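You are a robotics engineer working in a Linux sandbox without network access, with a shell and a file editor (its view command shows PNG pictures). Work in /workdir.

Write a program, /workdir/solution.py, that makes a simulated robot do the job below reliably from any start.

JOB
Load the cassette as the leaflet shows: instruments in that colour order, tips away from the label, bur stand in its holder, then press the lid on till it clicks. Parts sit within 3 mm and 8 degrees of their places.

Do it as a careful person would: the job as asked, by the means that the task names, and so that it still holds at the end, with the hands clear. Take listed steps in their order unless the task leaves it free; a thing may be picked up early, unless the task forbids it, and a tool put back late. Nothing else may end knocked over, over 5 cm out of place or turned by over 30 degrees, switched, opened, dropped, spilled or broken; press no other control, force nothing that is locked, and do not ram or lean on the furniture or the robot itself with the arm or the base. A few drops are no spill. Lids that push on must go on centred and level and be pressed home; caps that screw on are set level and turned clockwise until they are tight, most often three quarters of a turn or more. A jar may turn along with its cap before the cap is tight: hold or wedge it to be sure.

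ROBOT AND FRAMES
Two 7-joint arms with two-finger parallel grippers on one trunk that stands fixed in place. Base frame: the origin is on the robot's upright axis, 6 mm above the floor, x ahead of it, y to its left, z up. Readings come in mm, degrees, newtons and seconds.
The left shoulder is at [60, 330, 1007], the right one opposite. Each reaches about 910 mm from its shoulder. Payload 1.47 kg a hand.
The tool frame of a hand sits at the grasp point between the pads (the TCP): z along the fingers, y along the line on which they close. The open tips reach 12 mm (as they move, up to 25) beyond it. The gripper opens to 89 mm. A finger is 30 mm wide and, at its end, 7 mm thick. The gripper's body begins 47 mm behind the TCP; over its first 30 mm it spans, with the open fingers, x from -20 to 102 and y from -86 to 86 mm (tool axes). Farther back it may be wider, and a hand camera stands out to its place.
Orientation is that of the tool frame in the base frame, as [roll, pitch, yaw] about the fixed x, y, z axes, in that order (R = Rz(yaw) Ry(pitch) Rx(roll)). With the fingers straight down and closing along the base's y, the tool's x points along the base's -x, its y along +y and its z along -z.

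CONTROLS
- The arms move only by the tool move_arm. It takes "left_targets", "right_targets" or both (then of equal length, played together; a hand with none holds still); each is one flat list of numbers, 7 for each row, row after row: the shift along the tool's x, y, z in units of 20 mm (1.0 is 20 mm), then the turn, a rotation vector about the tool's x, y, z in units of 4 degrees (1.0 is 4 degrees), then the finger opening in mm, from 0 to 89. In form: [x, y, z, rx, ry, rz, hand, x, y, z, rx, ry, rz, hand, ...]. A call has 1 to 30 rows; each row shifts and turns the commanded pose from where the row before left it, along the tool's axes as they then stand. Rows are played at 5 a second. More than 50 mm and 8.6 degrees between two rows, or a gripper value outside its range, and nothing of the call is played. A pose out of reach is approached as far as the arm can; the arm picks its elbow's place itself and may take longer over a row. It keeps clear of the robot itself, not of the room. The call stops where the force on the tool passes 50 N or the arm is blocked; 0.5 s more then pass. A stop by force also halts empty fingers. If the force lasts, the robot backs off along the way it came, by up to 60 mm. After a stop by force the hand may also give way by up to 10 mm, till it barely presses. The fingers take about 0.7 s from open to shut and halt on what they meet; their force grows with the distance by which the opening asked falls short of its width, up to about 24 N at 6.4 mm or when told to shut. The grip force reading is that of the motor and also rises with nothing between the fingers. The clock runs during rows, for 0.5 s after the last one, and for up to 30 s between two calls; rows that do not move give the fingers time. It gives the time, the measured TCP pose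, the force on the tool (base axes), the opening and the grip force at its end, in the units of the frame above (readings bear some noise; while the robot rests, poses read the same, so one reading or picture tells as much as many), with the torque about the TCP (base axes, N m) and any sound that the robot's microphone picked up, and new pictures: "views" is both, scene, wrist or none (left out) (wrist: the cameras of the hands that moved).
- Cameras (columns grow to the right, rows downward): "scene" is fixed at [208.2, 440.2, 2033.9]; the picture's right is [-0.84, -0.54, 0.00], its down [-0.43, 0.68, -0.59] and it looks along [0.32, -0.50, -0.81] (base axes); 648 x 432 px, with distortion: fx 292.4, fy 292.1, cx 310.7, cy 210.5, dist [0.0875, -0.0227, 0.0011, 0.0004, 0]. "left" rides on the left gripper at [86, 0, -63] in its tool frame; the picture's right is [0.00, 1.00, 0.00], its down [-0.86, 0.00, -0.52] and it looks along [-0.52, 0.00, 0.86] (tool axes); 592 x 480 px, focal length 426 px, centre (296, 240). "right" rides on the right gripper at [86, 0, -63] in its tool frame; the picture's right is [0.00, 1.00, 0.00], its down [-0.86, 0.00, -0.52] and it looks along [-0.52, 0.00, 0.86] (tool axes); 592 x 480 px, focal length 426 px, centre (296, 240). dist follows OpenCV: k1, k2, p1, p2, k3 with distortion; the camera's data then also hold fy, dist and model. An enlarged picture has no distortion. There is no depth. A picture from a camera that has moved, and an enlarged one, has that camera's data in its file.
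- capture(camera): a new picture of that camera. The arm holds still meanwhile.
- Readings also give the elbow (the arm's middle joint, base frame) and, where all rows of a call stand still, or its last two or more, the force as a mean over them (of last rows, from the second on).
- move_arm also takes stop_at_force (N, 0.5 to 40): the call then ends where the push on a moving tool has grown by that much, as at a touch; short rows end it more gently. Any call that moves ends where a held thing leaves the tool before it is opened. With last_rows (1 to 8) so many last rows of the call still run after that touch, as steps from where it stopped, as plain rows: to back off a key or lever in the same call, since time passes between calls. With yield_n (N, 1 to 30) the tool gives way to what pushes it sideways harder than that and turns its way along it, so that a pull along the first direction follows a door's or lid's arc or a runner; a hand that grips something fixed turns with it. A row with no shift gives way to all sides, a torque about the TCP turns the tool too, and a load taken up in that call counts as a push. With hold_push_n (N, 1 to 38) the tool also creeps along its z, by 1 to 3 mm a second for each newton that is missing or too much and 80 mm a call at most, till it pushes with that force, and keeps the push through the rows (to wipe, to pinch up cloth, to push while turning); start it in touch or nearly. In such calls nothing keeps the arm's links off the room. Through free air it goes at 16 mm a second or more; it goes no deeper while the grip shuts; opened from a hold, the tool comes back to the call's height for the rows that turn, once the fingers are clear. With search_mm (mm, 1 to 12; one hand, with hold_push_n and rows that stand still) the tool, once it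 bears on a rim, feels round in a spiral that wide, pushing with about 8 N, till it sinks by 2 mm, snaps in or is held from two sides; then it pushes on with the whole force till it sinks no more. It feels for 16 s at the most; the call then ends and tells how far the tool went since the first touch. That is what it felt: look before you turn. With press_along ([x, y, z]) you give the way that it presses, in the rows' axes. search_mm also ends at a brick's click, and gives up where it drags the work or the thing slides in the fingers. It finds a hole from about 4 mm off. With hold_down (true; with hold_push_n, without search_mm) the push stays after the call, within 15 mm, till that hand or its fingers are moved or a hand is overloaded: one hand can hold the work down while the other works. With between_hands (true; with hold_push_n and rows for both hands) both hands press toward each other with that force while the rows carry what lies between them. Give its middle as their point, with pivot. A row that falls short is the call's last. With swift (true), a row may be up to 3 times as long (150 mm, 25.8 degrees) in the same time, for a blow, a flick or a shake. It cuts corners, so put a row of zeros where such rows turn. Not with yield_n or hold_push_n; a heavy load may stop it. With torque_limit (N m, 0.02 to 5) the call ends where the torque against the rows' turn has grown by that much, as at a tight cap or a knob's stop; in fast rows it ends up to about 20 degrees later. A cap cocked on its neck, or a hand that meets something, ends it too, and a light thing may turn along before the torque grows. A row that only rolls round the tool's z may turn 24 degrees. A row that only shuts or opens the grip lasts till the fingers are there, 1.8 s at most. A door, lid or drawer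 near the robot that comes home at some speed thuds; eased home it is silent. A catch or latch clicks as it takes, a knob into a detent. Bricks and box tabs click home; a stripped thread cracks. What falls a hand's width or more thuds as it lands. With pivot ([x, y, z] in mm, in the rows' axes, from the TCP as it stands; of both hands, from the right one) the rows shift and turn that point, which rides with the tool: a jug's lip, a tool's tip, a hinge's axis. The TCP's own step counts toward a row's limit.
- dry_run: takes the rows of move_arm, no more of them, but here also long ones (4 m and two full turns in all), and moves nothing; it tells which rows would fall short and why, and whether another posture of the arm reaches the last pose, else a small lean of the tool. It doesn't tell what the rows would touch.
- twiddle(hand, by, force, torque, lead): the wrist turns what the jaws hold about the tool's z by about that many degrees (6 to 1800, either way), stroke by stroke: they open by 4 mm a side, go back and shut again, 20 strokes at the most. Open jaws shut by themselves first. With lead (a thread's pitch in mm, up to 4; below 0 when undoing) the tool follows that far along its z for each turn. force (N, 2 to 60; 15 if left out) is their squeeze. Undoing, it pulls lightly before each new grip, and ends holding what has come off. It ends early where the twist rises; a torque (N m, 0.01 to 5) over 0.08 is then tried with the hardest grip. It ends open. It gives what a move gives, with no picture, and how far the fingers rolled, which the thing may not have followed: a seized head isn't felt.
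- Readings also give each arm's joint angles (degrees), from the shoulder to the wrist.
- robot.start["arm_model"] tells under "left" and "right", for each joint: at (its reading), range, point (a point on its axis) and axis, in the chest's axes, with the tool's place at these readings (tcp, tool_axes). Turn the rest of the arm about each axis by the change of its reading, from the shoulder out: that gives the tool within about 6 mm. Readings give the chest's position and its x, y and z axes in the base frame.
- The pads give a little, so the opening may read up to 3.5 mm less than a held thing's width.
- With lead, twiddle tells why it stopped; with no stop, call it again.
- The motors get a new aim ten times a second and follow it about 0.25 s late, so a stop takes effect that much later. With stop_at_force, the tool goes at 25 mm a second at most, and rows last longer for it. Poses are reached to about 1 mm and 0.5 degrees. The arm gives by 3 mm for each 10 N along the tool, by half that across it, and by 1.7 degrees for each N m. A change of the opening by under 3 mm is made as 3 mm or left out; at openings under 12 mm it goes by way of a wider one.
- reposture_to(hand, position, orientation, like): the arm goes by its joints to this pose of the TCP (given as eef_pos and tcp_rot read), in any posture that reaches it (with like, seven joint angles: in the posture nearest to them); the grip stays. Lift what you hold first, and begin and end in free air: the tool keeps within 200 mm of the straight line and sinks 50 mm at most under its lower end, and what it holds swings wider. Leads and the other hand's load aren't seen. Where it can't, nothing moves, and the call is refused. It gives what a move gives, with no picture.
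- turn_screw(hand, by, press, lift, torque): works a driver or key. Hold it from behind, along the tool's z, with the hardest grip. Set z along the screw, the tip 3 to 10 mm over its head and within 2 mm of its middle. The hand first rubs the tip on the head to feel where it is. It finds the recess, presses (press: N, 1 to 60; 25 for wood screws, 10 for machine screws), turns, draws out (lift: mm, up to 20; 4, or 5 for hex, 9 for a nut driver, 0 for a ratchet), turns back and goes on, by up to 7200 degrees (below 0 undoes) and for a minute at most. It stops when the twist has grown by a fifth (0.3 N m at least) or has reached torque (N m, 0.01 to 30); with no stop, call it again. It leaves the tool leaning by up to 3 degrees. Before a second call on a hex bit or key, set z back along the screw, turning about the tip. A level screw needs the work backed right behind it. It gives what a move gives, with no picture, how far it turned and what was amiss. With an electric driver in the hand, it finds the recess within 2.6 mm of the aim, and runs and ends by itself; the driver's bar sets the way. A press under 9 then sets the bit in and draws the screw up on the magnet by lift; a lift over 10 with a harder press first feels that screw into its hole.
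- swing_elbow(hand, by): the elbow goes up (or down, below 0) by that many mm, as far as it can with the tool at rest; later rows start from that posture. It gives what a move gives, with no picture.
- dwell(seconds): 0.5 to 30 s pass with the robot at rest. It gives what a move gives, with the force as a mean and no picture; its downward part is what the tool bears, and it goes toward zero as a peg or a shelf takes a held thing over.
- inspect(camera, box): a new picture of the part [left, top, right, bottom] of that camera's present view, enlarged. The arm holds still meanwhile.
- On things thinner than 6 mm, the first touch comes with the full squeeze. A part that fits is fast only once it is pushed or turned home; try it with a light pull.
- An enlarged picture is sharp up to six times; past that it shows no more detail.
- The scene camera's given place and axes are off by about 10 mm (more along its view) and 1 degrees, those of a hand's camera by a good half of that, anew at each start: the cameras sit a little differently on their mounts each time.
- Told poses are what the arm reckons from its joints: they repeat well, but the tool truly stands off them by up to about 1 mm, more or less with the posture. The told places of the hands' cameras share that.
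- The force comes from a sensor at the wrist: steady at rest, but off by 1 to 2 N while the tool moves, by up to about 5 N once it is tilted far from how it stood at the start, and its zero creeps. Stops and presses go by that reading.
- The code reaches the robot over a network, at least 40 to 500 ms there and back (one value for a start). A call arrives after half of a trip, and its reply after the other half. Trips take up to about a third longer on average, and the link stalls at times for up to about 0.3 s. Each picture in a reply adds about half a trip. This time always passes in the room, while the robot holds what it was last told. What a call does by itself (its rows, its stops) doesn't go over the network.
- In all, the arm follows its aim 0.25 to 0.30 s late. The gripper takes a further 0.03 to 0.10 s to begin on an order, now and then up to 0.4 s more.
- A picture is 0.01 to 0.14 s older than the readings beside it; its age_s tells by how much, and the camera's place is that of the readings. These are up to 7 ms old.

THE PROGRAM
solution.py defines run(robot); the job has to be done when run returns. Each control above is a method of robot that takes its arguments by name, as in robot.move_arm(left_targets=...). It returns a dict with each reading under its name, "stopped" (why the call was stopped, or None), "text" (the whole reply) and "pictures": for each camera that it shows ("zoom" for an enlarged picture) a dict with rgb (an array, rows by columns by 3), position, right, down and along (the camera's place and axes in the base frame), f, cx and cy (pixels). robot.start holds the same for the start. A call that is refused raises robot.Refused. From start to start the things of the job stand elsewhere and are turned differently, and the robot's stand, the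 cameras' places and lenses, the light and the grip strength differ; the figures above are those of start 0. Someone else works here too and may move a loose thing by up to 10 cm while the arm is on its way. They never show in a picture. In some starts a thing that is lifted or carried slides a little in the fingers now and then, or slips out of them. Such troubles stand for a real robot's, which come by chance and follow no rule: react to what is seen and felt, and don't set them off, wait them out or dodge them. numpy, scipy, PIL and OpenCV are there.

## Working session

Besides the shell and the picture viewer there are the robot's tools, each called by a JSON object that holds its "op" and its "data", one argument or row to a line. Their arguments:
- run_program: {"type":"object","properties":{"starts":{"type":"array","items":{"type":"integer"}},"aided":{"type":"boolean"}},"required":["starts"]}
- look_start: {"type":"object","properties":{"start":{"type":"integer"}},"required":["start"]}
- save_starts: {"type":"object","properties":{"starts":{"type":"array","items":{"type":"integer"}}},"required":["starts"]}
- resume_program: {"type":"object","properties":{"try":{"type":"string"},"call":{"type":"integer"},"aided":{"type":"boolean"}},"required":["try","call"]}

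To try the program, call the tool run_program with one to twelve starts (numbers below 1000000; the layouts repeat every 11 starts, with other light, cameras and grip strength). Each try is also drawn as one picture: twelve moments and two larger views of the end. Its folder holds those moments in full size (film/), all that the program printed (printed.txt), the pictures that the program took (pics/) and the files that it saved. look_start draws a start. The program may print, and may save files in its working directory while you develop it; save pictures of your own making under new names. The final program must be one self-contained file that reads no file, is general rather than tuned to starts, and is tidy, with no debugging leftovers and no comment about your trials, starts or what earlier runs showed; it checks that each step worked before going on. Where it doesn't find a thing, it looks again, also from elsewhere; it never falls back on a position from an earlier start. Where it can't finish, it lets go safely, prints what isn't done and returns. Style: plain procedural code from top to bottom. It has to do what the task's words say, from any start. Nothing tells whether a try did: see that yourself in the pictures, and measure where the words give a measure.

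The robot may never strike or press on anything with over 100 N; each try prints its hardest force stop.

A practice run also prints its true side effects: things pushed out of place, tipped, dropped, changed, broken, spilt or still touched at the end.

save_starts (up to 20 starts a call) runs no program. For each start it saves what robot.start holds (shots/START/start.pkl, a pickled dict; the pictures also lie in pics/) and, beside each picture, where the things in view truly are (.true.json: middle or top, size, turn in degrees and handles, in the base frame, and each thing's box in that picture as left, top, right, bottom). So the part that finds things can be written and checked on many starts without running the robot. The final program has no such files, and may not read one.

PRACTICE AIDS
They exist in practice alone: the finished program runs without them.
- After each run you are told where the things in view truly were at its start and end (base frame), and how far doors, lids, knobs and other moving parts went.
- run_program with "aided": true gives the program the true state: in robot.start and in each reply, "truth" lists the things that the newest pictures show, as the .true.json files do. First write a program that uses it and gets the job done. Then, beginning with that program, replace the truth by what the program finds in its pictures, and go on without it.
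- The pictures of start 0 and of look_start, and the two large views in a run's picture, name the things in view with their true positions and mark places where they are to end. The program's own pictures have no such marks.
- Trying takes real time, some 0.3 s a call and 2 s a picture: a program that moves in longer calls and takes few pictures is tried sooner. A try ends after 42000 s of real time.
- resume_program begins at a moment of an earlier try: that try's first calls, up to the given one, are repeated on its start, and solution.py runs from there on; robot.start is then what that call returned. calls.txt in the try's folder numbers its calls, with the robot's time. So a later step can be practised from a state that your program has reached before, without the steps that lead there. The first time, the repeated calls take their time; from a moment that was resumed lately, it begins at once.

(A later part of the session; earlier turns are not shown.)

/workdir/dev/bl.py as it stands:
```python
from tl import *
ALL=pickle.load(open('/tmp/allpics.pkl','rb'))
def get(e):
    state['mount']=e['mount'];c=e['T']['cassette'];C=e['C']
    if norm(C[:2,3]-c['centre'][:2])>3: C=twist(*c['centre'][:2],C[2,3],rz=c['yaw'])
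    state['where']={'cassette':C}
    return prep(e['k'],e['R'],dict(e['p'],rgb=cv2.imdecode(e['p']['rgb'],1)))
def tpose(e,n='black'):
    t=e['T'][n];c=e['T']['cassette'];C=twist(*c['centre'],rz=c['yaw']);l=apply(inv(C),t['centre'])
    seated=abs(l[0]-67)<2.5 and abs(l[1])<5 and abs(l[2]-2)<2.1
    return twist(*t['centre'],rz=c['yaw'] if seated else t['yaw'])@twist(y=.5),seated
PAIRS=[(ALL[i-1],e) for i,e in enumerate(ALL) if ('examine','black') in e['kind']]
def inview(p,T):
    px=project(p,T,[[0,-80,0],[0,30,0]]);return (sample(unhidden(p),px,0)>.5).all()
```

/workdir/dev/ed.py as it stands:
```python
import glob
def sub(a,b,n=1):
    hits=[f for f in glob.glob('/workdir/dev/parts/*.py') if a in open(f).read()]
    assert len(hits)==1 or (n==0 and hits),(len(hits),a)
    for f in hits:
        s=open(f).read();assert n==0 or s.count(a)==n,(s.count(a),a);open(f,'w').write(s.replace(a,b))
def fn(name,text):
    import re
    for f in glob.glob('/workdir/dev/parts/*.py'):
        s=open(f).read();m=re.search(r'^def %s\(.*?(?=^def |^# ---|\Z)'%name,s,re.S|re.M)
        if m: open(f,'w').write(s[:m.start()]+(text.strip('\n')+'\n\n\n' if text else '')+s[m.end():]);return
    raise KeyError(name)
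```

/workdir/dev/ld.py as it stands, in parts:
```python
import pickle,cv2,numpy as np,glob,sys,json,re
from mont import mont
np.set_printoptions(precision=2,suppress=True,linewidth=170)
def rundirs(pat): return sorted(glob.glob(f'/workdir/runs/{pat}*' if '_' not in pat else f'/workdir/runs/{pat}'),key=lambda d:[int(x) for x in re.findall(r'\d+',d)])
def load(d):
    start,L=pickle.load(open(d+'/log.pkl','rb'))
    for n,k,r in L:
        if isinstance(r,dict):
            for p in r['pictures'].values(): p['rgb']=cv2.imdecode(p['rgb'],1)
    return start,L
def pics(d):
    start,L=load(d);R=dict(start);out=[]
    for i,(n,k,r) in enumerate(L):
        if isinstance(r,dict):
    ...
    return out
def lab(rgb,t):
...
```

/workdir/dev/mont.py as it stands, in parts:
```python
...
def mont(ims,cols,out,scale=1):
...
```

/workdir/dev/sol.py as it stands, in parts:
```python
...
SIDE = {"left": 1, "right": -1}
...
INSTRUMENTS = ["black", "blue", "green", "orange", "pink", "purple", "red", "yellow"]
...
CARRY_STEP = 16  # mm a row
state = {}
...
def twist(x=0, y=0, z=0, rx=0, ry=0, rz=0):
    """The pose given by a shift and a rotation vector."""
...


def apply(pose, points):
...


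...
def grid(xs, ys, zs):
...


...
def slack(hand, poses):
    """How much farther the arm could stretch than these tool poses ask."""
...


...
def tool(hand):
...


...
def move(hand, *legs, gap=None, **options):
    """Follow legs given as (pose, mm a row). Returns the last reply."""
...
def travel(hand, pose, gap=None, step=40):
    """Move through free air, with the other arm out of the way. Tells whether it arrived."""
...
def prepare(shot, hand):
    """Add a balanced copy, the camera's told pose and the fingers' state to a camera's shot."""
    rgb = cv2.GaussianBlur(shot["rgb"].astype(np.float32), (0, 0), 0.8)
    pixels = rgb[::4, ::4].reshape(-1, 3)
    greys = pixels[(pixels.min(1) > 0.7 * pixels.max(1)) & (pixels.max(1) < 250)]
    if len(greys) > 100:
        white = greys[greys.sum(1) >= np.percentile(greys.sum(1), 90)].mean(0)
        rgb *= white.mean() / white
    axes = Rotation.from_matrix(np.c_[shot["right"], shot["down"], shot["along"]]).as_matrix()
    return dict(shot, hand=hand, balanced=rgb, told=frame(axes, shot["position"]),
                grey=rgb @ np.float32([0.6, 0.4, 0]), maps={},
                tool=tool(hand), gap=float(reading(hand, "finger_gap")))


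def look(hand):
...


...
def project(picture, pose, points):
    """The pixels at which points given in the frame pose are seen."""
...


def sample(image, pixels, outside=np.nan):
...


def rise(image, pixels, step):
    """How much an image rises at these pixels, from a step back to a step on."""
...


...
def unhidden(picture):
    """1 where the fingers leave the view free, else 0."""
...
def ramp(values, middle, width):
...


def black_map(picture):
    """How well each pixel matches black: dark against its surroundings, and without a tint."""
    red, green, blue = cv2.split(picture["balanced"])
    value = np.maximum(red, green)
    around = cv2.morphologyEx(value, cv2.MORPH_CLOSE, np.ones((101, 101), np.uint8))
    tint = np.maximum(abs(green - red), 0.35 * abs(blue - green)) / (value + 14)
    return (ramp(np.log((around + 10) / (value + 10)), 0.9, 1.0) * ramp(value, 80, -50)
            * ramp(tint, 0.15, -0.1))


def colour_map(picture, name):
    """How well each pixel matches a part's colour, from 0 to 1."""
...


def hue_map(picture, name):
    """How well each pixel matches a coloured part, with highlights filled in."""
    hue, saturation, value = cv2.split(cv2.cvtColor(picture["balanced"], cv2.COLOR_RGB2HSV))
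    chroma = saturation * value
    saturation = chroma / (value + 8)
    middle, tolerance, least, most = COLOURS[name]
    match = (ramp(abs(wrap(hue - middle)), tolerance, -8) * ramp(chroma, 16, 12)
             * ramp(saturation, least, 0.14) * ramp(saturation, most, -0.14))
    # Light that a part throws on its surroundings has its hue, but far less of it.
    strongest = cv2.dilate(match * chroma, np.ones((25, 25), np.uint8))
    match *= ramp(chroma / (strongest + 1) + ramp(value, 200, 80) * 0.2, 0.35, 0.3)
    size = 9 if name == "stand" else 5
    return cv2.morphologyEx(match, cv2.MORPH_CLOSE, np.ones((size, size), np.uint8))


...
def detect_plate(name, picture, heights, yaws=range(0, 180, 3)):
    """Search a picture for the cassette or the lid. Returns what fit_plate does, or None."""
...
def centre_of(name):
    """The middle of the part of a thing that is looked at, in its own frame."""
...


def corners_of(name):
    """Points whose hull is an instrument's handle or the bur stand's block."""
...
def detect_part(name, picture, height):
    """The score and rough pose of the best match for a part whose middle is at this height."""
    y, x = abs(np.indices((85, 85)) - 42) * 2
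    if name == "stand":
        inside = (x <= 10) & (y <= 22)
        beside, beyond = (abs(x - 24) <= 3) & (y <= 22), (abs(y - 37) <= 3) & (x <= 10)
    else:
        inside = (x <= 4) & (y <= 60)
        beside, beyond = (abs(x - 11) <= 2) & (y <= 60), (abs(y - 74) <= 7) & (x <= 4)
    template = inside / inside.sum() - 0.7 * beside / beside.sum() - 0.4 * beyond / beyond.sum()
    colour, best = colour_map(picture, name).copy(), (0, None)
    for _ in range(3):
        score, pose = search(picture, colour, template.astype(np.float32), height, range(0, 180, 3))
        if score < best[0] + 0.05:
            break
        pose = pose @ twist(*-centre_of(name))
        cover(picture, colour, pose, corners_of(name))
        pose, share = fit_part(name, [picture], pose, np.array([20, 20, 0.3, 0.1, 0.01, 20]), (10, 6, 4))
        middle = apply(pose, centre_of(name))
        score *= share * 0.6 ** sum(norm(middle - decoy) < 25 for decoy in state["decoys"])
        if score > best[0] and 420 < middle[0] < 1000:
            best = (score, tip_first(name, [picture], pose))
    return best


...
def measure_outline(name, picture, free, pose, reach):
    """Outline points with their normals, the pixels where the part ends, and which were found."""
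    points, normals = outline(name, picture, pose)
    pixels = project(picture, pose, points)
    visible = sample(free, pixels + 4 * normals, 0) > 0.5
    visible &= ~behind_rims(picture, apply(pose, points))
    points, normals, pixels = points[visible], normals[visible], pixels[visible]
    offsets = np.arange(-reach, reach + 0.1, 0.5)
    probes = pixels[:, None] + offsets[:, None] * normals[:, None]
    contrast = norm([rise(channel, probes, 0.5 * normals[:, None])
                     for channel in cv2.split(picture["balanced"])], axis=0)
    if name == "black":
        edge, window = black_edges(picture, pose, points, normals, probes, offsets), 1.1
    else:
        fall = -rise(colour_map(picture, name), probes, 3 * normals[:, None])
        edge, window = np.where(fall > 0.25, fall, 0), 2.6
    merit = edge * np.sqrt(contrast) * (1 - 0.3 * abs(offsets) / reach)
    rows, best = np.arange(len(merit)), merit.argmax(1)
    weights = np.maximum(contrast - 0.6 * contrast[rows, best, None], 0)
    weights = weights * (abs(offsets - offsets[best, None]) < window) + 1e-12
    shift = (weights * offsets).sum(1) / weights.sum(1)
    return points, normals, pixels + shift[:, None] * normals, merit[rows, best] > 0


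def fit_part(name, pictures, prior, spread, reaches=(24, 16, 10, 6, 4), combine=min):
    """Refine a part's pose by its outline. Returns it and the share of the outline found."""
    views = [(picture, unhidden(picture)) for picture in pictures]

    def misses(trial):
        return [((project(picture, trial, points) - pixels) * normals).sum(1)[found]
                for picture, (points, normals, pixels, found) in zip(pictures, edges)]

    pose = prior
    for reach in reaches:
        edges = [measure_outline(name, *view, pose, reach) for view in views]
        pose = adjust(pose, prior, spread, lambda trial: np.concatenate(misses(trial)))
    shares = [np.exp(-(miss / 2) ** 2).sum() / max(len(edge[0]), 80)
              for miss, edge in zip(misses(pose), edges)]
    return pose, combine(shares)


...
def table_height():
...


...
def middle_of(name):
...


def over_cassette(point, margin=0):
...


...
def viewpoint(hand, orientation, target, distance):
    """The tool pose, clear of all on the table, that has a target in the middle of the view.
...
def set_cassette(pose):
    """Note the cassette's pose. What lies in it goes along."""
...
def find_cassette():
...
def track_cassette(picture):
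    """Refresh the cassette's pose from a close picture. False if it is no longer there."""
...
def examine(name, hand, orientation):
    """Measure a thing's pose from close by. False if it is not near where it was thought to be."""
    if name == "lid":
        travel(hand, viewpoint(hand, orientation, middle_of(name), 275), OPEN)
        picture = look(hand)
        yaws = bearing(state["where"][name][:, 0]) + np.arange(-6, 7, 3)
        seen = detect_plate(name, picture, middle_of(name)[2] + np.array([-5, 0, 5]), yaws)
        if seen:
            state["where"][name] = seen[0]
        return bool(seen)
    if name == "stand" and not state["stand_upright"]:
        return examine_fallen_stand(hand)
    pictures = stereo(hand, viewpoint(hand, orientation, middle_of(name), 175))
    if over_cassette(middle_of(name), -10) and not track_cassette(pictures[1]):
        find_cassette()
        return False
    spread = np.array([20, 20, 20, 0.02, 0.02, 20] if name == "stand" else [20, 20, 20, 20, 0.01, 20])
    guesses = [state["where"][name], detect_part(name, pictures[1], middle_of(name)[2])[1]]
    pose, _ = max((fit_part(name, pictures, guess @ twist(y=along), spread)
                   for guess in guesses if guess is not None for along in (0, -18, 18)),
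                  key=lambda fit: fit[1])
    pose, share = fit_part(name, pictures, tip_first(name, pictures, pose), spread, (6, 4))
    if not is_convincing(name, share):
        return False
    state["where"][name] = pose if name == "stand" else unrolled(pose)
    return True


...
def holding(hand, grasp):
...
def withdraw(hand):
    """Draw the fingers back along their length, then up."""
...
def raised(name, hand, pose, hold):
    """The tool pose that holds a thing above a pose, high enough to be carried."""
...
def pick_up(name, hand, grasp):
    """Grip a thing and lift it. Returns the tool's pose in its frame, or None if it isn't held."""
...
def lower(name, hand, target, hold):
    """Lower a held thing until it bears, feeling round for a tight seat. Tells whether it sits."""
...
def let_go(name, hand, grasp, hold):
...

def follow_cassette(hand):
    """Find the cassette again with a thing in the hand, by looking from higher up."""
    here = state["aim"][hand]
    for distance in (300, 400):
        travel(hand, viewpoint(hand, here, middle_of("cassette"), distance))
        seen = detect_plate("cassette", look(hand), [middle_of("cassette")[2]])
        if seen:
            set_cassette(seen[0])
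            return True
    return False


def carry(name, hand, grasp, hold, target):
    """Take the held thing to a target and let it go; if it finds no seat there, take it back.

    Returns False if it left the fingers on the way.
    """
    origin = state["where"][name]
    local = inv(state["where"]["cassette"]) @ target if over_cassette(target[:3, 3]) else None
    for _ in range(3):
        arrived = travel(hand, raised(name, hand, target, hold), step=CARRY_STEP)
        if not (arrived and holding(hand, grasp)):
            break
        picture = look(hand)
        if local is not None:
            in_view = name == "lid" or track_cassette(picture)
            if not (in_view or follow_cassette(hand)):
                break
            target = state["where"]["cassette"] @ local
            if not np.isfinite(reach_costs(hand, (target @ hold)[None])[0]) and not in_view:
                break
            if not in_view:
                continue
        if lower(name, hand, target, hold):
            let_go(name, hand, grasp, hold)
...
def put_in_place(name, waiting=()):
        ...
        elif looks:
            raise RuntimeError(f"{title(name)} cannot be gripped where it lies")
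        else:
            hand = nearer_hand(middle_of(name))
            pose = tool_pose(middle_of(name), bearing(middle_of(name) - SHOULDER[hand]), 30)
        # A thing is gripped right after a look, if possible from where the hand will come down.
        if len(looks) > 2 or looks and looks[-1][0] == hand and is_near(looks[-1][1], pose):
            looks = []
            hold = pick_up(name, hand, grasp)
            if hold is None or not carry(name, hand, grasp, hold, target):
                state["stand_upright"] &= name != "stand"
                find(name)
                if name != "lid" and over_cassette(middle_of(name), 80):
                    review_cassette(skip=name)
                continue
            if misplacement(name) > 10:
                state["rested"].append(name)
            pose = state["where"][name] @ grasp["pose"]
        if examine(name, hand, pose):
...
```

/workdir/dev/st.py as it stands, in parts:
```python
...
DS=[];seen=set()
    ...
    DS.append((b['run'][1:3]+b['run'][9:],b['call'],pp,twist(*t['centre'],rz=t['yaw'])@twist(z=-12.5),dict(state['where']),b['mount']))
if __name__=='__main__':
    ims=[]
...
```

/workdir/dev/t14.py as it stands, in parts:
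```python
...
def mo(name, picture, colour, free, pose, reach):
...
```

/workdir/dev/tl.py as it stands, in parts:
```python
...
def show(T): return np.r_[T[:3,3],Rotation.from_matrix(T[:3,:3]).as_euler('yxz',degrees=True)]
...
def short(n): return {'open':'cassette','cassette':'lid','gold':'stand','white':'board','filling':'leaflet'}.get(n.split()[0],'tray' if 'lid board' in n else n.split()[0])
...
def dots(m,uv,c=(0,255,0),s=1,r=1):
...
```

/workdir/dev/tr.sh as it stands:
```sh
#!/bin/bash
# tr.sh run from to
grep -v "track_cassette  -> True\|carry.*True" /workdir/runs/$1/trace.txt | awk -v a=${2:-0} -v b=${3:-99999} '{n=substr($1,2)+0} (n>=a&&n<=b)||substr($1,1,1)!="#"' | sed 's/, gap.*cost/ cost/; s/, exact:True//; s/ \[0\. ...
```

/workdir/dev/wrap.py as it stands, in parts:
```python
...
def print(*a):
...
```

View /tmp/a.png

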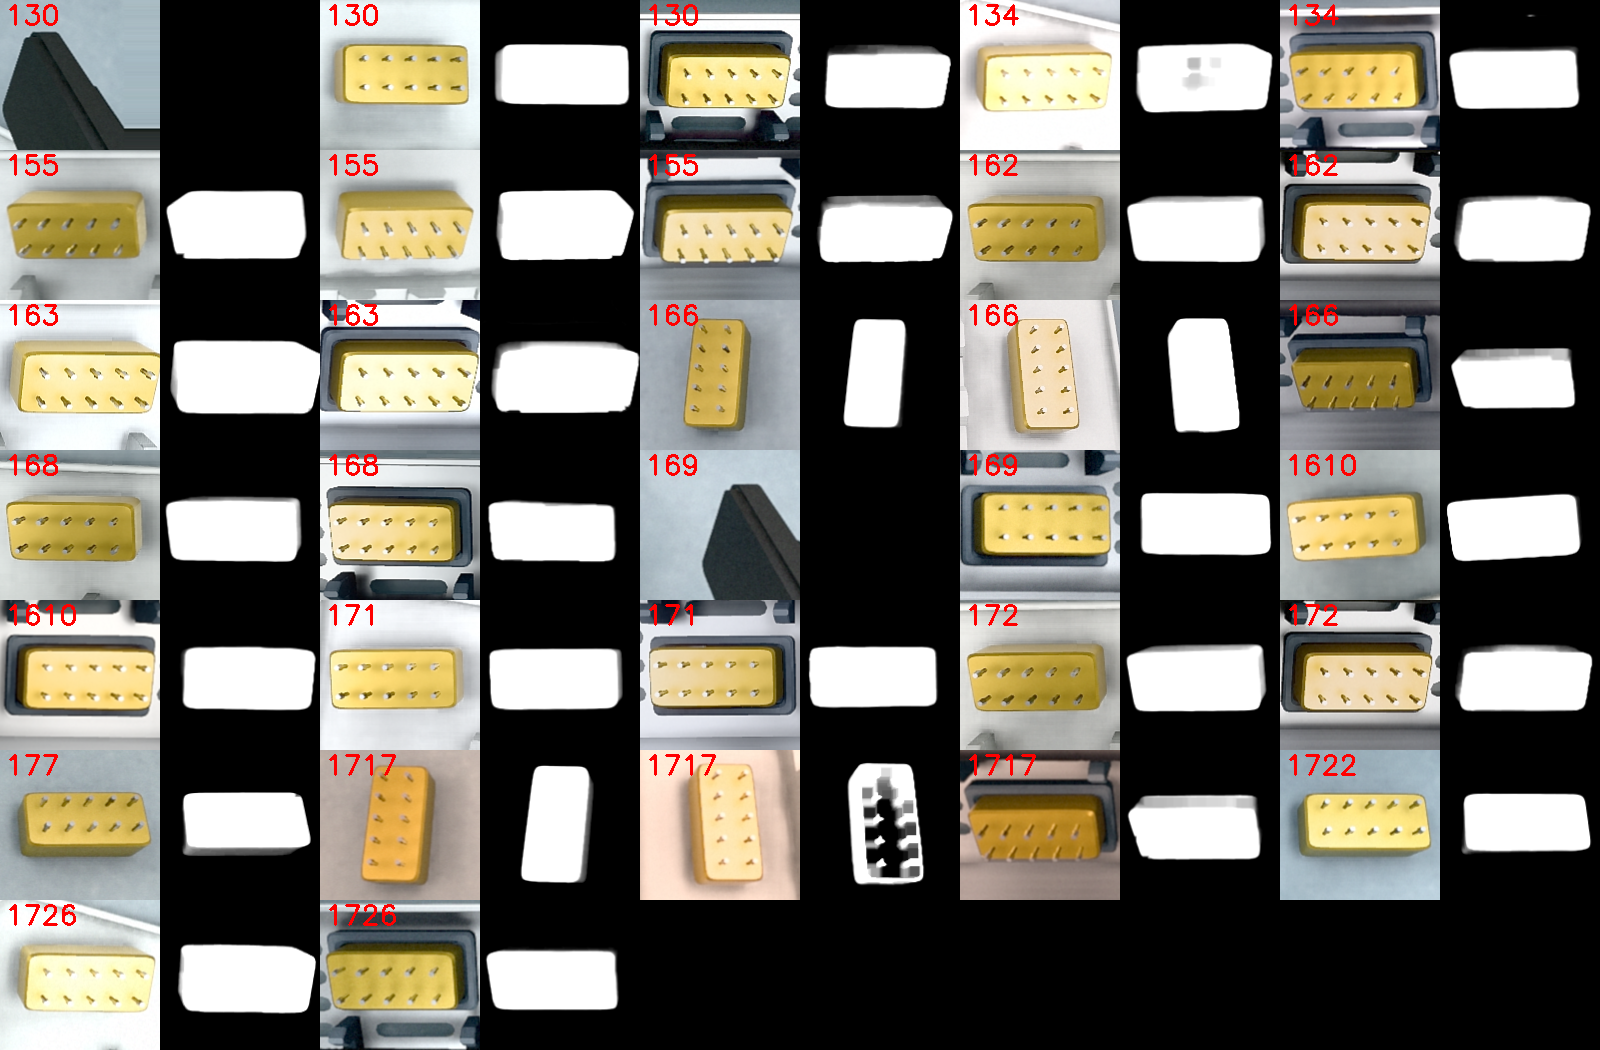

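```bash
cd /workdir/dev; cat > t19.py <<'EOF'
from st import *
SP=np.array([20,20,20,.02,.02,20])
def test(v=False):
    E=[]
    for run,c,pp,T,W,M in DS:
        state['where']=W;state['mount']=M
        for p in pp: p['maps'].clear()
        if not all((sample(unhidden(p),project(p,T,corners_of('stand')),0)>.5).all() for p in pp): continue
        pose,sh=sol.fit_part('stand',pp,T,SP);e=show(inv(T)@pose)
        k=2 if over_cassette(T[:3,3]) else 1 if T[2,3]-table_height()>2 else 0
        E.append(np.r_[e[[0,1,2,5]],pose[2,3]-table_height(),sh,k])
        if v: print(run,c,E[-1])
    E=np.array(E)
    for k in range(3): B=E[E[:,-1]==k];print(' ',k,len(B),'med',np.median(B,0)[:6],'sd',B.std(0)[:5],'min',B[:,5].min().round(2))
if __name__=='__main__':
  import inspect
  test()
  src=inspect.getsource(sol.hue_map);mo=inspect.getsource(sol.measure_outline)
  for nm,a,b in (('nosupp','match *= ramp(chroma / (strongest + 1) + ramp(value, 200, 80) * 0.2, 0.35, 0.3)','pass'),
               ('sat','ramp(value, 200, 80) * 0.2,','ramp(value, 200, 80) * 0.2 + ramp(saturation, 0.4, 0.2),')):
    exec(src.replace(a,b),sol.__dict__)
    for cn,x in(('rgb','picture["balanced"]'),('log','np.log(picture["balanced"]+20)'),('chr','picture["balanced"]/(picture["balanced"].sum(2,keepdims=True)+60)'),('map','colour_map(picture,name)')):
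        exec(mo.replace('picture["balanced"]',x),sol.__dict__);print(nm,cn);test()
EOF
python3 t19.py
```

```text
  0 5 med [ 0.61 -0.6  -2.69  0.54 -3.02  0.35] sd [2.52 1.14 2.2  0.53 2.09] min 0.1
  1 12 med [-0.07 -0.35  0.    0.07  4.19  0.84] sd [1.09 0.57 1.53 0.63 1.43] min 0.38
  2 13 med [-0.12  0.29  0.49 -0.11  7.23  0.74] sd [0.5  0.55 0.91 0.65 0.64] min 0.53
nosupp rgb
  0 5 med [-0.19 -0.1  -0.58  0.37 -1.21  0.65] sd [0.56 0.23 0.77 0.52 0.98] min 0.51
  1 12 med [-0.08 -0.32  0.43  0.07  4.24  0.82] sd [0.82 0.48 1.34 0.57 1.17] min 0.71
  2 13 med [-0.16  0.3   0.59  0.16  7.28  0.76] sd [0.55 0.55 0.92 1.1  0.64] min 0.55
nosupp log
  0 5 med [-0.21 -0.01 -0.43  0.18 -0.6   0.69] sd [0.52 0.24 0.68 0.45 0.82] min 0.58
  1 12 med [-0.27 -0.34  0.12  0.    3.88  0.82] sd [0.82 0.48 1.11 0.62 0.89] min 0.72
  2 13 med [-0.09  0.41  0.71 -0.01  7.41  0.82] sd [0.59 0.53 0.75 1.   0.46] min 0.77
nosupp chr
  0 5 med [-0.17  0.1   0.7   0.    0.25  0.81] sd [0.46 0.22 0.52 0.38 0.33] min 0.73
  1 12 med [-0.39 -0.13  0.29 -0.07  3.8   0.85] sd [0.78 0.39 0.77 0.58 0.44] min 0.75
  2 13 med [-0.06  0.38  1.04 -0.09  7.87  0.91] sd [0.65 0.48 0.48 0.6  0.39] min 0.75
nosupp map
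  0 5 med [ 0.11  0.17  1.62 -0.13  1.11  0.87] sd [0.46 0.24 0.63 0.36 0.69] min 0.68
  1 12 med [ 0.02 -0.18  1.83 -0.08  5.58  0.91] sd [0.58 0.47 0.75 0.54 0.43] min 0.73
  2 13 med [-0.06  0.33  1.64 -0.2   8.42  0.93] sd [0.6  0.47 0.57 0.54 0.6 ] min 0.74
sat rgb
  0 5 med [ 0.39 -0.51 -1.46  0.34 -2.06  0.48] sd [1.04 0.49 1.5  0.35 1.82] min 0.21
  1 12 med [-0.07 -0.33  0.    0.07  4.22  0.83] sd [0.99 0.55 1.47 0.76 1.34] min 0.42
  2 13 med [-0.16  0.29  0.59  0.14  7.28  0.76] sd [0.54 0.55 0.91 1.11 0.64] min 0.55
sat log
  0 5 med [ 0.39 -0.22 -0.76  0.17 -1.36  0.63] sd [0.97 0.37 1.28 0.34 1.58] min 0.22
  1 12 med [-0.27 -0.35 -0.53  0.    3.73  0.81] sd [1.03 0.55 1.24 0.85 1.09] min 0.39
  2 13 med [-0.09  0.41  0.71 -0.    7.41  0.82] sd [0.57 0.53 0.76 0.99 0.47] min 0.76
sat chr
  0 5 med [0.13 0.1  0.59 0.   0.03 0.79] sd [0.81 0.31 0.95 0.38 1.08] min 0.28
  1 12 med [-0.4  -0.14  0.18 -0.08  3.72  0.84] sd [0.9  0.42 0.8  0.84 0.53] min 0.41
  2 13 med [-0.06  0.38  1.04 -0.09  7.87  0.91] sd [0.65 0.48 0.48 0.6  0.39] min 0.75
sat map
  0 5 med [ 0.18  0.06  0.76 -0.04  0.39  0.74] sd [0.69 0.33 0.97 0.45 1.05] min 0.38
  1 12 med [-0.11 -0.08  0.84  0.04  4.45  0.88] sd [0.87 0.42 0.76 0.58 0.6 ] min 0.57
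  2 13 med [-0.04  0.35  1.22 -0.2   8.03  0.91] sd [0.6  0.47 0.51 0.52 0.49] min 0.75
```

```bash
cd /workdir/dev; cat > t20.py <<'EOF'
from bl import *
import inspect
HALF=dict(blue=.25,yellow=.5,green=.5,orange=1.5,red=2,purple=2,pink=.5,black=.5)
DI=[];seen=set()
for i,b in enumerate(ALL):
    for k,n in b['kind']:
        if k!='examine' or n not in INSTRUMENTS or n=='black' or n not in b['now'] or b['run'][:3] in('011','015'): continue
        t=b['T'][n];key=(b['run'],tuple(t['centre']))
        if t['tilt']!=90 or key in seen: continue
        seen.add(key);DI.append((n,ALL[i-1],b,twist(*t['centre'],rz=t['yaw'])@twist(y=HALF[n],z=(t['size'][1]-12)/2)))
def test(step=1):
    E=[];low=[]
    for n,a,b,T in DI[::step]:
        pp=[get(a),get(b)]
        if not all(inview(p,T) for p in pp): continue
        pose,sh=sol.fit_part(n,pp,T,np.array([20,20,20,20,.01,20]),(10,6,4));e=show(inv(T)@pose)
        if abs(e[1])>5 or abs(e[5])>3: continue
        E.append(np.r_[e[[0,1,2,4]],sh,pose[2,3]-table_height(),over_cassette(T[:3,3])]);low.append((round(float(sh),2),n,b['run'][1:3]+b['run'][9:],b['call']))
    E=np.array(E)
    for k in(0,1): B=E[E[:,-1]==k];print(k,len(B),np.median(B,0)[:-1],np.percentile(abs(B-np.median(B,0)),90,0)[:-1])
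    print(sorted(low)[:6])
if __name__=='__main__':
    mo=inspect.getsource(sol.measure_outline)
    for cn,x in(('rgb','picture["balanced"]'),('chr','picture["balanced"]/(picture["balanced"].sum(2,keepdims=True)+60)')):
        exec(mo.replace('picture["balanced"]',x),sol.__dict__);print(cn);test()
EOF
time python3 t20.py
```

```text
rgb
0 125 [ 0.01  0.02  0.09  0.    0.96 19.94] [0.78 0.94 1.03 0.34 0.04 0.97]
1 121 [ 0.04  0.08  0.39  0.01  0.9  19.33] [0.65 0.8  1.19 0.35 0.08 1.04]
[(0.64, 'pink', '1610', 181), (0.65, 'blue', '130', 67), (0.66, 'blue', '1722', 65), (0.69, 'green', '162', 143), (0.73, 'pink', '1722', 276), (0.74, 'pink', '1717', 210)]
chr
0 125 [ 0.01 -0.03 -0.26  0.11  0.9  19.58] [0.75 1.04 1.04 0.49 0.09 1.01]
1 121 [ 0.12  0.09  0.81  0.04  0.82 19.65] [0.67 0.8  1.47 0.74 0.11 1.23]
[(0.6, 'pink', '177', 196), (0.63, 'pink', '1717', 210), (0.67, 'green', '172', 124), (0.67, 'yellow', '134', 94), (0.68, 'green', '1717', 104), (0.68, 'red', '1717', 145)]
real	0m33.118s
user	0m33.046s
sys	0m0.539s
```

```bash
cd /workdir/dev; python3 - <<'EOF'
from ed import *
sub('''    # Light that a part throws on its surroundings has its hue, but far less of it.
    strongest = cv2.dilate(match * chroma, np.ones((25, 25), np.uint8))
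    match *= ramp(chroma / (strongest + 1) + ramp(value, 200, 80) * 0.2, 0.35, 0.3)
    size = 9 if name == "stand" else 5
    return cv2.morphologyEx(match, cv2.MORPH_CLOSE, np.ones((size, size), np.uint8))
''','''    if name == "stand":
        return cv2.morphologyEx(match, cv2.MORPH_CLOSE, np.ones((9, 9), np.uint8))
    # Light that a handle throws on its surroundings has its hue, but far less of it.
    strongest = cv2.dilate(match * chroma, np.ones((25, 25), np.uint8))
    match *= ramp(chroma / (strongest + 1) + ramp(value, 200, 80) * 0.2, 0.35, 0.3)
    return cv2.morphologyEx(match, cv2.MORPH_CLOSE, np.ones((5, 5), np.uint8))
''')
sub('''    contrast = norm([rise(channel, probes, 0.5 * normals[:, None])
                     for channel in cv2.split(picture["balanced"])], axis=0)
''','''    rgb = picture["balanced"]
    if name == "stand":  # its faces differ more in brightness than it does from the ground
        rgb = rgb / (rgb.sum(2, keepdims=True) + 60)
    contrast = norm([rise(one, probes, 0.5 * normals[:, None]) for one in cv2.split(rgb)], axis=0)
''')
EOF
cat > t21.py <<'EOF'
from t19 import *
test(True)
for run,c,pp,T,W,M in DS:
    state['where']=W;state['mount']=M
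    for p in pp[:1]:
        px=project(p,T,grid([0],[-14,-5,5,14],[16]))
        raw=np.array([sample(ch.astype('f4'),px) for ch in cv2.split(p['rgb'])]).mean(1);b=np.array([sample(ch,px) for ch in cv2.split(p['balanced'])]).mean(1)
        if raw[0]>235: print(run,c,raw.round(),b.round(),cv2.cvtColor(b[None,None].astype('f4'),cv2.COLOR_RGB2HSV)[0,0])
EOF
python3 t21.py | tail -18
```

```text
130 365 [241. 205.  85.] [252. 202.  83.] [ 42.31   0.67 251.6 ]
130 385 [254. 232. 132.] [265. 227. 129.] [ 43.19   0.51 264.54]
134 214 [254. 255. 205.] [257. 256. 202.] [ 58.76   0.21 257.04]
134 229 [243. 192.  68.] [246. 194.  66.] [ 42.79   0.73 245.77]
155 641 [239. 213. 153.] [246. 211. 150.] [ 38.47   0.39 245.59]
155 656 [241. 218. 167.] [248. 218. 163.] [ 38.6    0.34 247.92]
162 278 [237. 206. 160.] [235. 205. 162.] [ 35.73   0.31 234.63]
163 210 [255. 234. 152.] [260. 232. 150.] [ 44.87   0.42 260.  ]
163 225 [255. 253. 205.] [268. 252. 195.] [ 46.55   0.27 268.45]
166 413 [242. 211. 164.] [239. 212. 165.] [ 37.7    0.31 239.22]
168 247 [243. 208. 125.] [246. 207. 125.] [ 40.74   0.49 246.  ]
169 245 [245. 203.  84.] [252. 203.  80.] [ 42.83   0.68 251.88]
1610 206 [250. 202.  91.] [245. 200.  94.] [ 41.96   0.61 244.97]
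1610 272 [255. 218. 128.] [251. 218. 131.] [ 43.6    0.48 250.51]
171 291 [247. 204.  85.] [251. 204.  83.] [ 43.24   0.67 250.57]
1717 253 [255. 222. 152.] [218. 228. 176.] [ 71.78   0.23 228.28]
1722 325 [255. 228. 111.] [264. 224. 108.] [ 44.53   0.59 264.14]
1726 225 [255. 255. 204.] [264. 250. 200.] [ 46.86   0.24 263.75]
```

```bash
cd /workdir/dev; python3 - <<'EOF'
from ed import *
sub('''        rgb *= white.mean() / white
''','''        rgb = np.maximum(rgb * white.mean() / white, rgb * ramp(rgb, 235, 36))  # clipped stays so
''')
fn('follow_cassette','''
def follow_cassette(hand):
    """Find the cassette from higher up, with a thing in the hand. How far it has moved, or None."""
    here, before = state["aim"][hand], middle_of("cassette")
    for distance in (300, 400):
        travel(hand, viewpoint(hand, here, before, distance), step=CARRY_STEP)
        picture = look(hand)
        if track_cassette(picture):
            return 0
        seen = detect_plate("cassette", picture, [before[2]])
        if seen:
            set_cassette(seen[0])
            return norm(middle_of("cassette") - before)
    return None


def deliver(name, hand, grasp, hold, target):
    """Carry the held thing to a target and lower it there. Tells whether it sits."""
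    in_cassette, local = over_cassette(target[:3, 3]), inv(state["where"]["cassette"]) @ target
    moved = None
    for _ in range(4):
        arrived = travel(hand, raised(name, hand, target, hold), step=CARRY_STEP)
        if not (arrived and holding(hand, grasp)):
            break
        if name == "lid" or not in_cassette:
            return lower(name, hand, target, hold)
        if track_cassette(look(hand)) or moved == 0:
            return lower(name, hand, state["where"]["cassette"] @ local, hold)
        moved = follow_cassette(hand)
        target = state["where"]["cassette"] @ local
        if moved is None or slack(hand, target @ hold) < 1:
            break
    return False
''')
fn('carry','''
def transfer(name, hand, grasp, target):
    """Move a thing to a target; if it finds no seat there, put it back. False if it was lost."""
    origin = state["where"][name]
    hold = pick_up(name, hand, grasp)
    if hold is None:
        return False
    if deliver(name, hand, grasp, hold, target):
        let_go(name, hand, grasp, hold)
        return True
    if holding(hand, grasp):
        state["failed"].append((hand, origin @ grasp["pose"]))
        move(hand, (raised(name, hand, tool(hand) @ inv(hold), hold), 10))
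        travel(hand, raised(name, hand, origin, hold), step=CARRY_STEP)
    if not holding(hand, grasp):
        state["where"][name] = tool(hand) @ inv(hold)
        withdraw(hand)
        return False
    move(hand, (twist(z=8) @ origin @ hold, 4), (twist(z=-3) @ origin @ hold, 1), stop_at_force=4)
    let_go(name, hand, grasp, hold)
    find_cassette()
    return True
''')
sub('''            hold = pick_up(name, hand, grasp)
            if hold is None or not carry(name, hand, grasp, hold, target):
''','''            if not transfer(name, hand, grasp, target):
''')
sub('''    pose, _ = max((fit_part(name, pictures, guess @ twist(y=along), spread)
                   for guess in guesses if guess is not None for along in (0, -18, 18)),
                  key=lambda fit: fit[1])
''','''    pose, _ = max((fit_part(name, pictures, guess @ twist(y=along), spread)
                   for guess in guesses if guess is not None for along in (0, -18, 18)),
                  key=lambda fit: fit[1])
''')
sub('''    return pose, combine(shares)
''','''    return pose, combine(shares) if apply(pose, centre_of(name))[2] > table_height() else 0
''')
EOF
sed -i 's/ carry / deliver transfer /' trace.txt; sed -i 's/carry\.\*True/transfer.*True\\|deliver.*True/' tr.sh; python3 t21.py | grep -A3 "^  0\|1717 253"; python3 t2.py 2>&1 | tail -5
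cat > t22.py <<'EOF'
from tl import *
G=np.r_[grid([-20,102],[-86,86],[-47,-77]),grid([-15,15],[-55,55],[20]),grid([120],[-30,30],[-50,-110]),grid([-50,60],[-60,60],[-150,-247])]
for d in sum([rundirs(a) for a in sys.argv[1:]],[]):
    start,L=pickle.load(open(d+'/log.pkl','rb'));T={}
    for r in [start]+[r for n,k,r in L]:
        if isinstance(r,dict): T.update({short(t['name']):t for t in r.get('truth') or []})
    t=T.get('leaflet')
    if not t: print(d,list(T));continue
    F=inv(twist(*t['centre'],rz=t['yaw']));h=np.array(t['size'])/2;best=(1e9,)
    for i,(n,k,r) in enumerate(L):
        for hand in SIDE:
            if isinstance(r,dict) and hand+'_eef_pos' in r:
                state['reading']=r;p=apply(F@tool(hand),G);w=h[1]*np.clip((h[2]-p[:,2])/(2*h[2]),0,1)
                dd=norm(np.maximum(np.c_[abs(p[:,0])-h[0],(abs(p[:,1])-w)*.94,p[:,2]-h[2]],0),axis=1).min()
                best=min(best,(round(float(dd)),i+1,hand))
    print(d[-11:],t['centre'],t['size'],t['yaw'],best)
EOF
python3 t22.py 015 016 017
```

```text
1717 253 [-1.56 -0.88 -0.64 -0.73  3.33  0.8   1.  ]
1717 272 [-0.22  0.79  0.81  0.01  7.78  0.9   2.  ]
1722 325 [-0.17  0.02  0.89 -0.39  0.25  0.86  0.  ]
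1726 225 [ 0.53  0.47  2.   -0.97  4.4   0.84  1.  ]
--
  0 5 med [-0.17  0.11  0.71  0.    0.25  0.81] sd [0.46 0.22 0.53 0.38 0.34] min 0.73
  1 12 med [-0.39 -0.13  0.29 -0.07  3.8   0.85] sd [0.79 0.39 0.8  0.57 0.46] min 0.75
  2 13 med [-0.06  0.38  1.04 -0.09  7.89  0.91] sd [0.66 0.48 0.47 0.6  0.39] min 0.75
130 365 [241. 205.  85.] [252. 202.  83.] [ 42.31   0.67 251.6 ]
--
1717 253 [255. 222. 152.] [255. 228. 176.] [ 39.87   0.31 254.56]
1722 325 [255. 228. 111.] [264. 224. 108.] [ 44.53   0.59 264.14]
1726 225 [255. 255. 204.] [264. 255. 200.] [ 51.26   0.24 263.75]
start10 +0.85 -0.17 -0.16 0.63 blyegrorrepupibl 0.30 None
start13 +0.87 -0.44 -0.09 0.46 blyegrorrepupibl 0.67 blyegrorrepupibl
_start3 4:-0.05 38:-0.00 leaf 0.69 42:-0.17 45:+0.75 269:+0.46 271:+0.57 273:+0.63 275:+0.39 277:+0.73 280:+0.20 282:-0.05 284:-0.20 287:-0.01 290:-0.05
_start0 4:-0.46 39:-0.00 leaf 0.72 42:-0.14 45:+0.87 121:+0.85
_start2 4:-0.36 39:-0.00 leaf 0.74 42:-0.40 45:+0.94 79:-0.21 151:+0.79 291:+0.57 298:+0.71 304:+0.69 310:+0.66 316:+0.69
/015_start5 [1026.0, -63.0, 868.0] [420.0, 193.0, 265.0] -99.0 (23, 525, 'right')
/015_start8 [1032.0, -24.0, 865.0] [420.0, 193.0, 265.0] -94.0 (102, 390, 'right')
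/016_start1 [994.0, 191.0, 865.0] [420.0, 193.0, 265.0] -86.0 (41, 63, 'left')
/016_start2 [1035.0, 56.0, 879.0] [420.0, 193.0, 265.0] -101.0 (34, 266, 'right')
/016_start3 [992.0, -223.0, 882.0] [420.0, 193.0, 265.0] -99.0 (0, 213, 'right')
/016_start6 [1041.0, 69.0, 883.0] [420.0, 193.0, 265.0] -90.0 (37, 401, 'right')
/016_start7 [1059.0, -29.0, 881.0] [420.0, 193.0, 265.0] -82.0 (85, 134, 'right')
/016_start8 [1032.0, -24.0, 865.0] [420.0, 193.0, 265.0] -94.0 (65, 235, 'right')
/016_start9 [1024.0, -90.0, 880.0] [420.0, 193.0, 265.0] -87.0 (61, 233, 'right')
016_start10 [1016.0, -164.0, 880.0] [420.0, 193.0, 265.0] -96.0 (0, 260, 'right')
/017_start1 [994.0, 191.0, 865.0] [420.0, 193.0, 265.0] -86.0 (42, 63, 'left')
/017_start2 [1035.0, 56.0, 879.0] [420.0, 193.0, 265.0] -101.0 (35, 264, 'right')
/017_start7 [1059.0, -29.0, 881.0] [420.0, 193.0, 265.0] -82.0 (128, 209, 'right')
017_start17 [1041.0, 69.0, 872.0] [420.0, 193.0, 265.0] -90.0 (38, 241, 'right')
017_start22 [1008.0, 105.0, 881.0] [420.0, 193.0, 265.0] -105.0 (7, 354, 'right')
017_start26 [1027.0, -191.0, 869.0] [420.0, 193.0, 265.0] -91.0 (30, 228, 'right')
```

```bash
cd /workdir/dev; cat > t23.py <<'EOF'
from bl import *
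ims=[]
for run,c in(('017_start22',None),('016_start3',None),('017_start22',355),('016_start3',210)):
    es=[e for e in ALL if e['run']==run]
    if c is None: c=[int(l.split()[0][1:]) for l in open(f'/workdir/runs/{run}/trace.txt') if 'read_leaflet' in l][0]
    e=[e for e in es if e['call']<=c][-1];p=get(e);t=es[-1]['T']['leaflet'];F=twist(*t['centre'],rz=t['yaw']);h=np.array(t['size'])/2
    m=lab(p['rgb'],e['call'])
    for y,z,col in((-h[1],-h[2],(0,0,255)),(h[1],-h[2],(0,255,0)),(0,h[2],(255,0,0)),(50,h[2],(255,255,0)),(h[1],h[2],(255,0,255))):
        dots(m,project(p,F,grid(np.linspace(-210,210,43),[y],[z])),col)
    ims.append(m);print(t,table_height())
mont(ims,2,'/tmp/a.png')
EOF
python3 t23.py
```

```text
{'name': 'filling set leaflet', 'centre': [1008.0, 105.0, 881.0], 'size': [420.0, 193.0, 265.0], 'yaw': -105.0, 'tilt': 0, 'foot_top_z': [749.0, 1014.0]} 749.1367078503607
{'name': 'filling set leaflet', 'centre': [992.0, -223.0, 882.0], 'size': [420.0, 193.0, 265.0], 'yaw': -99.0, 'tilt': 0, 'foot_top_z': [749.0, 1014.0]} 749.5047666153729
{'name': 'filling set leaflet', 'centre': [1008.0, 105.0, 881.0], 'size': [420.0, 193.0, 265.0], 'yaw': -105.0, 'tilt': 0, 'foot_top_z': [749.0, 1014.0]} 749.1367078503607
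{'name': 'filling set leaflet', 'centre': [992.0, -223.0, 882.0], 'size': [420.0, 193.0, 265.0], 'yaw': -99.0, 'tilt': 0, 'foot_top_z': [749.0, 1014.0]} 749.5047666153729
```

View /tmp/a.png

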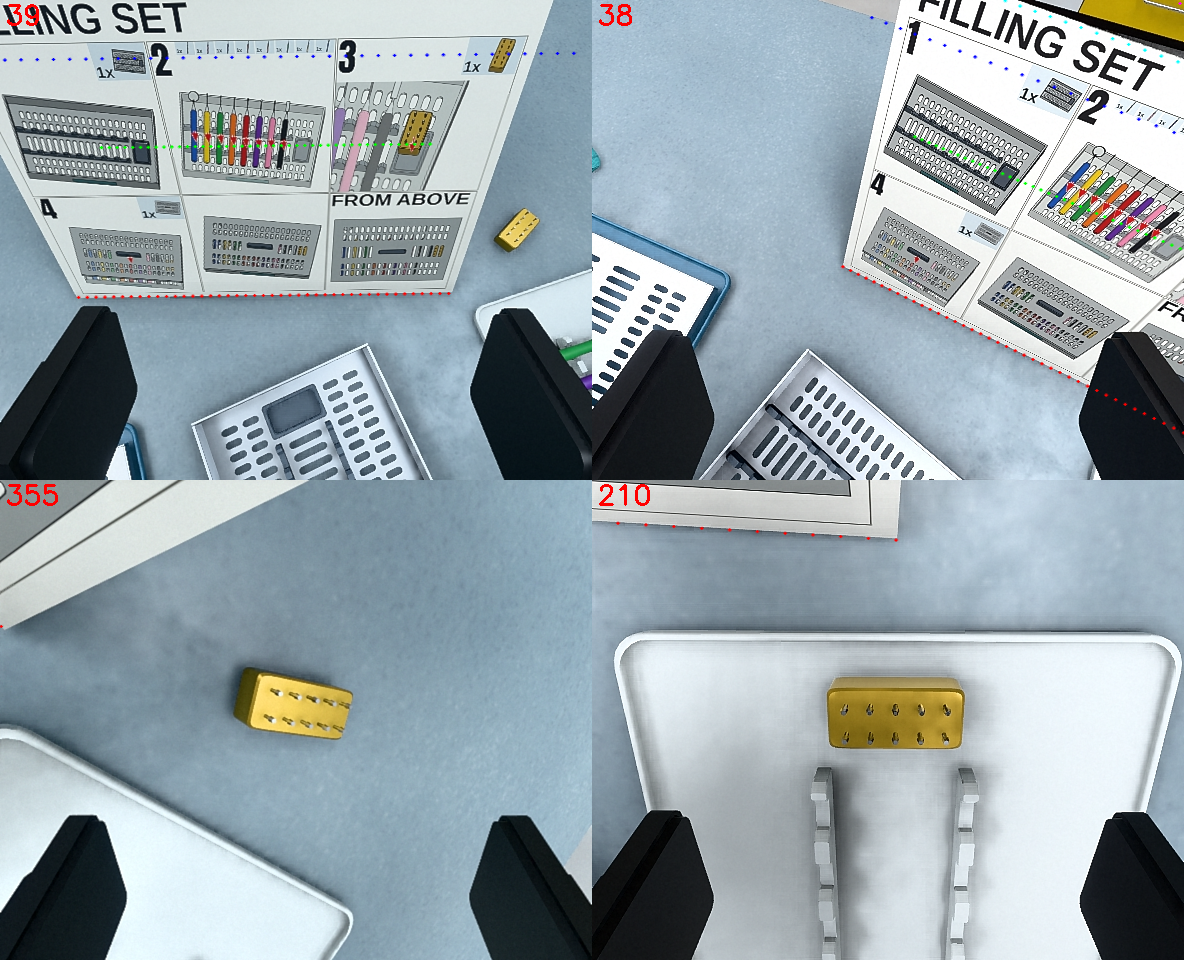

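```bash
cd /workdir/dev; sed -i 's/(abs(p\[:,1\])-w)\*.94/(-p[:,1]-h[1]+.7*(p[:,2]+h[2]))*.82/' t22.py; python3 t22.py 013 015 016 017 | awk '{print $1,$2,$3,$8,$9,$10,$11}'
```

```text
/013_start0 [1007.0, 104.0, -105.0 (62, 379, 'left')
/013_start4 [1027.0, -191.0, -91.0 (57, 218, 'right')
/015_start5 [1026.0, -63.0, -99.0 (46, 525, 'right')
/015_start8 [1032.0, -24.0, -94.0 (115, 146, 'right')
/016_start1 [994.0, 191.0, -86.0 (44, 63, 'left')
/016_start2 [1035.0, 56.0, -101.0 (51, 266, 'right')
/016_start3 [992.0, -223.0, -99.0 (23, 214, 'right')
/016_start6 [1041.0, 69.0, -90.0 (52, 401, 'right')
/016_start7 [1059.0, -29.0, -82.0 (98, 134, 'right')
/016_start8 [1032.0, -24.0, -94.0 (88, 235, 'right')
/016_start9 [1024.0, -90.0, -87.0 (68, 233, 'right')
016_start10 [1016.0, -164.0, -96.0 (24, 260, 'right')
/017_start1 [994.0, 191.0, -86.0 (45, 63, 'left')
/017_start2 [1035.0, 56.0, -101.0 (51, 264, 'right')
/017_start7 [1059.0, -29.0, -82.0 (133, 209, 'right')
017_start17 [1041.0, 69.0, -90.0 (53, 241, 'right')
017_start22 [1008.0, 105.0, -105.0 (31, 360, 'right')
017_start26 [1027.0, -191.0, -91.0 (58, 228, 'right')
```

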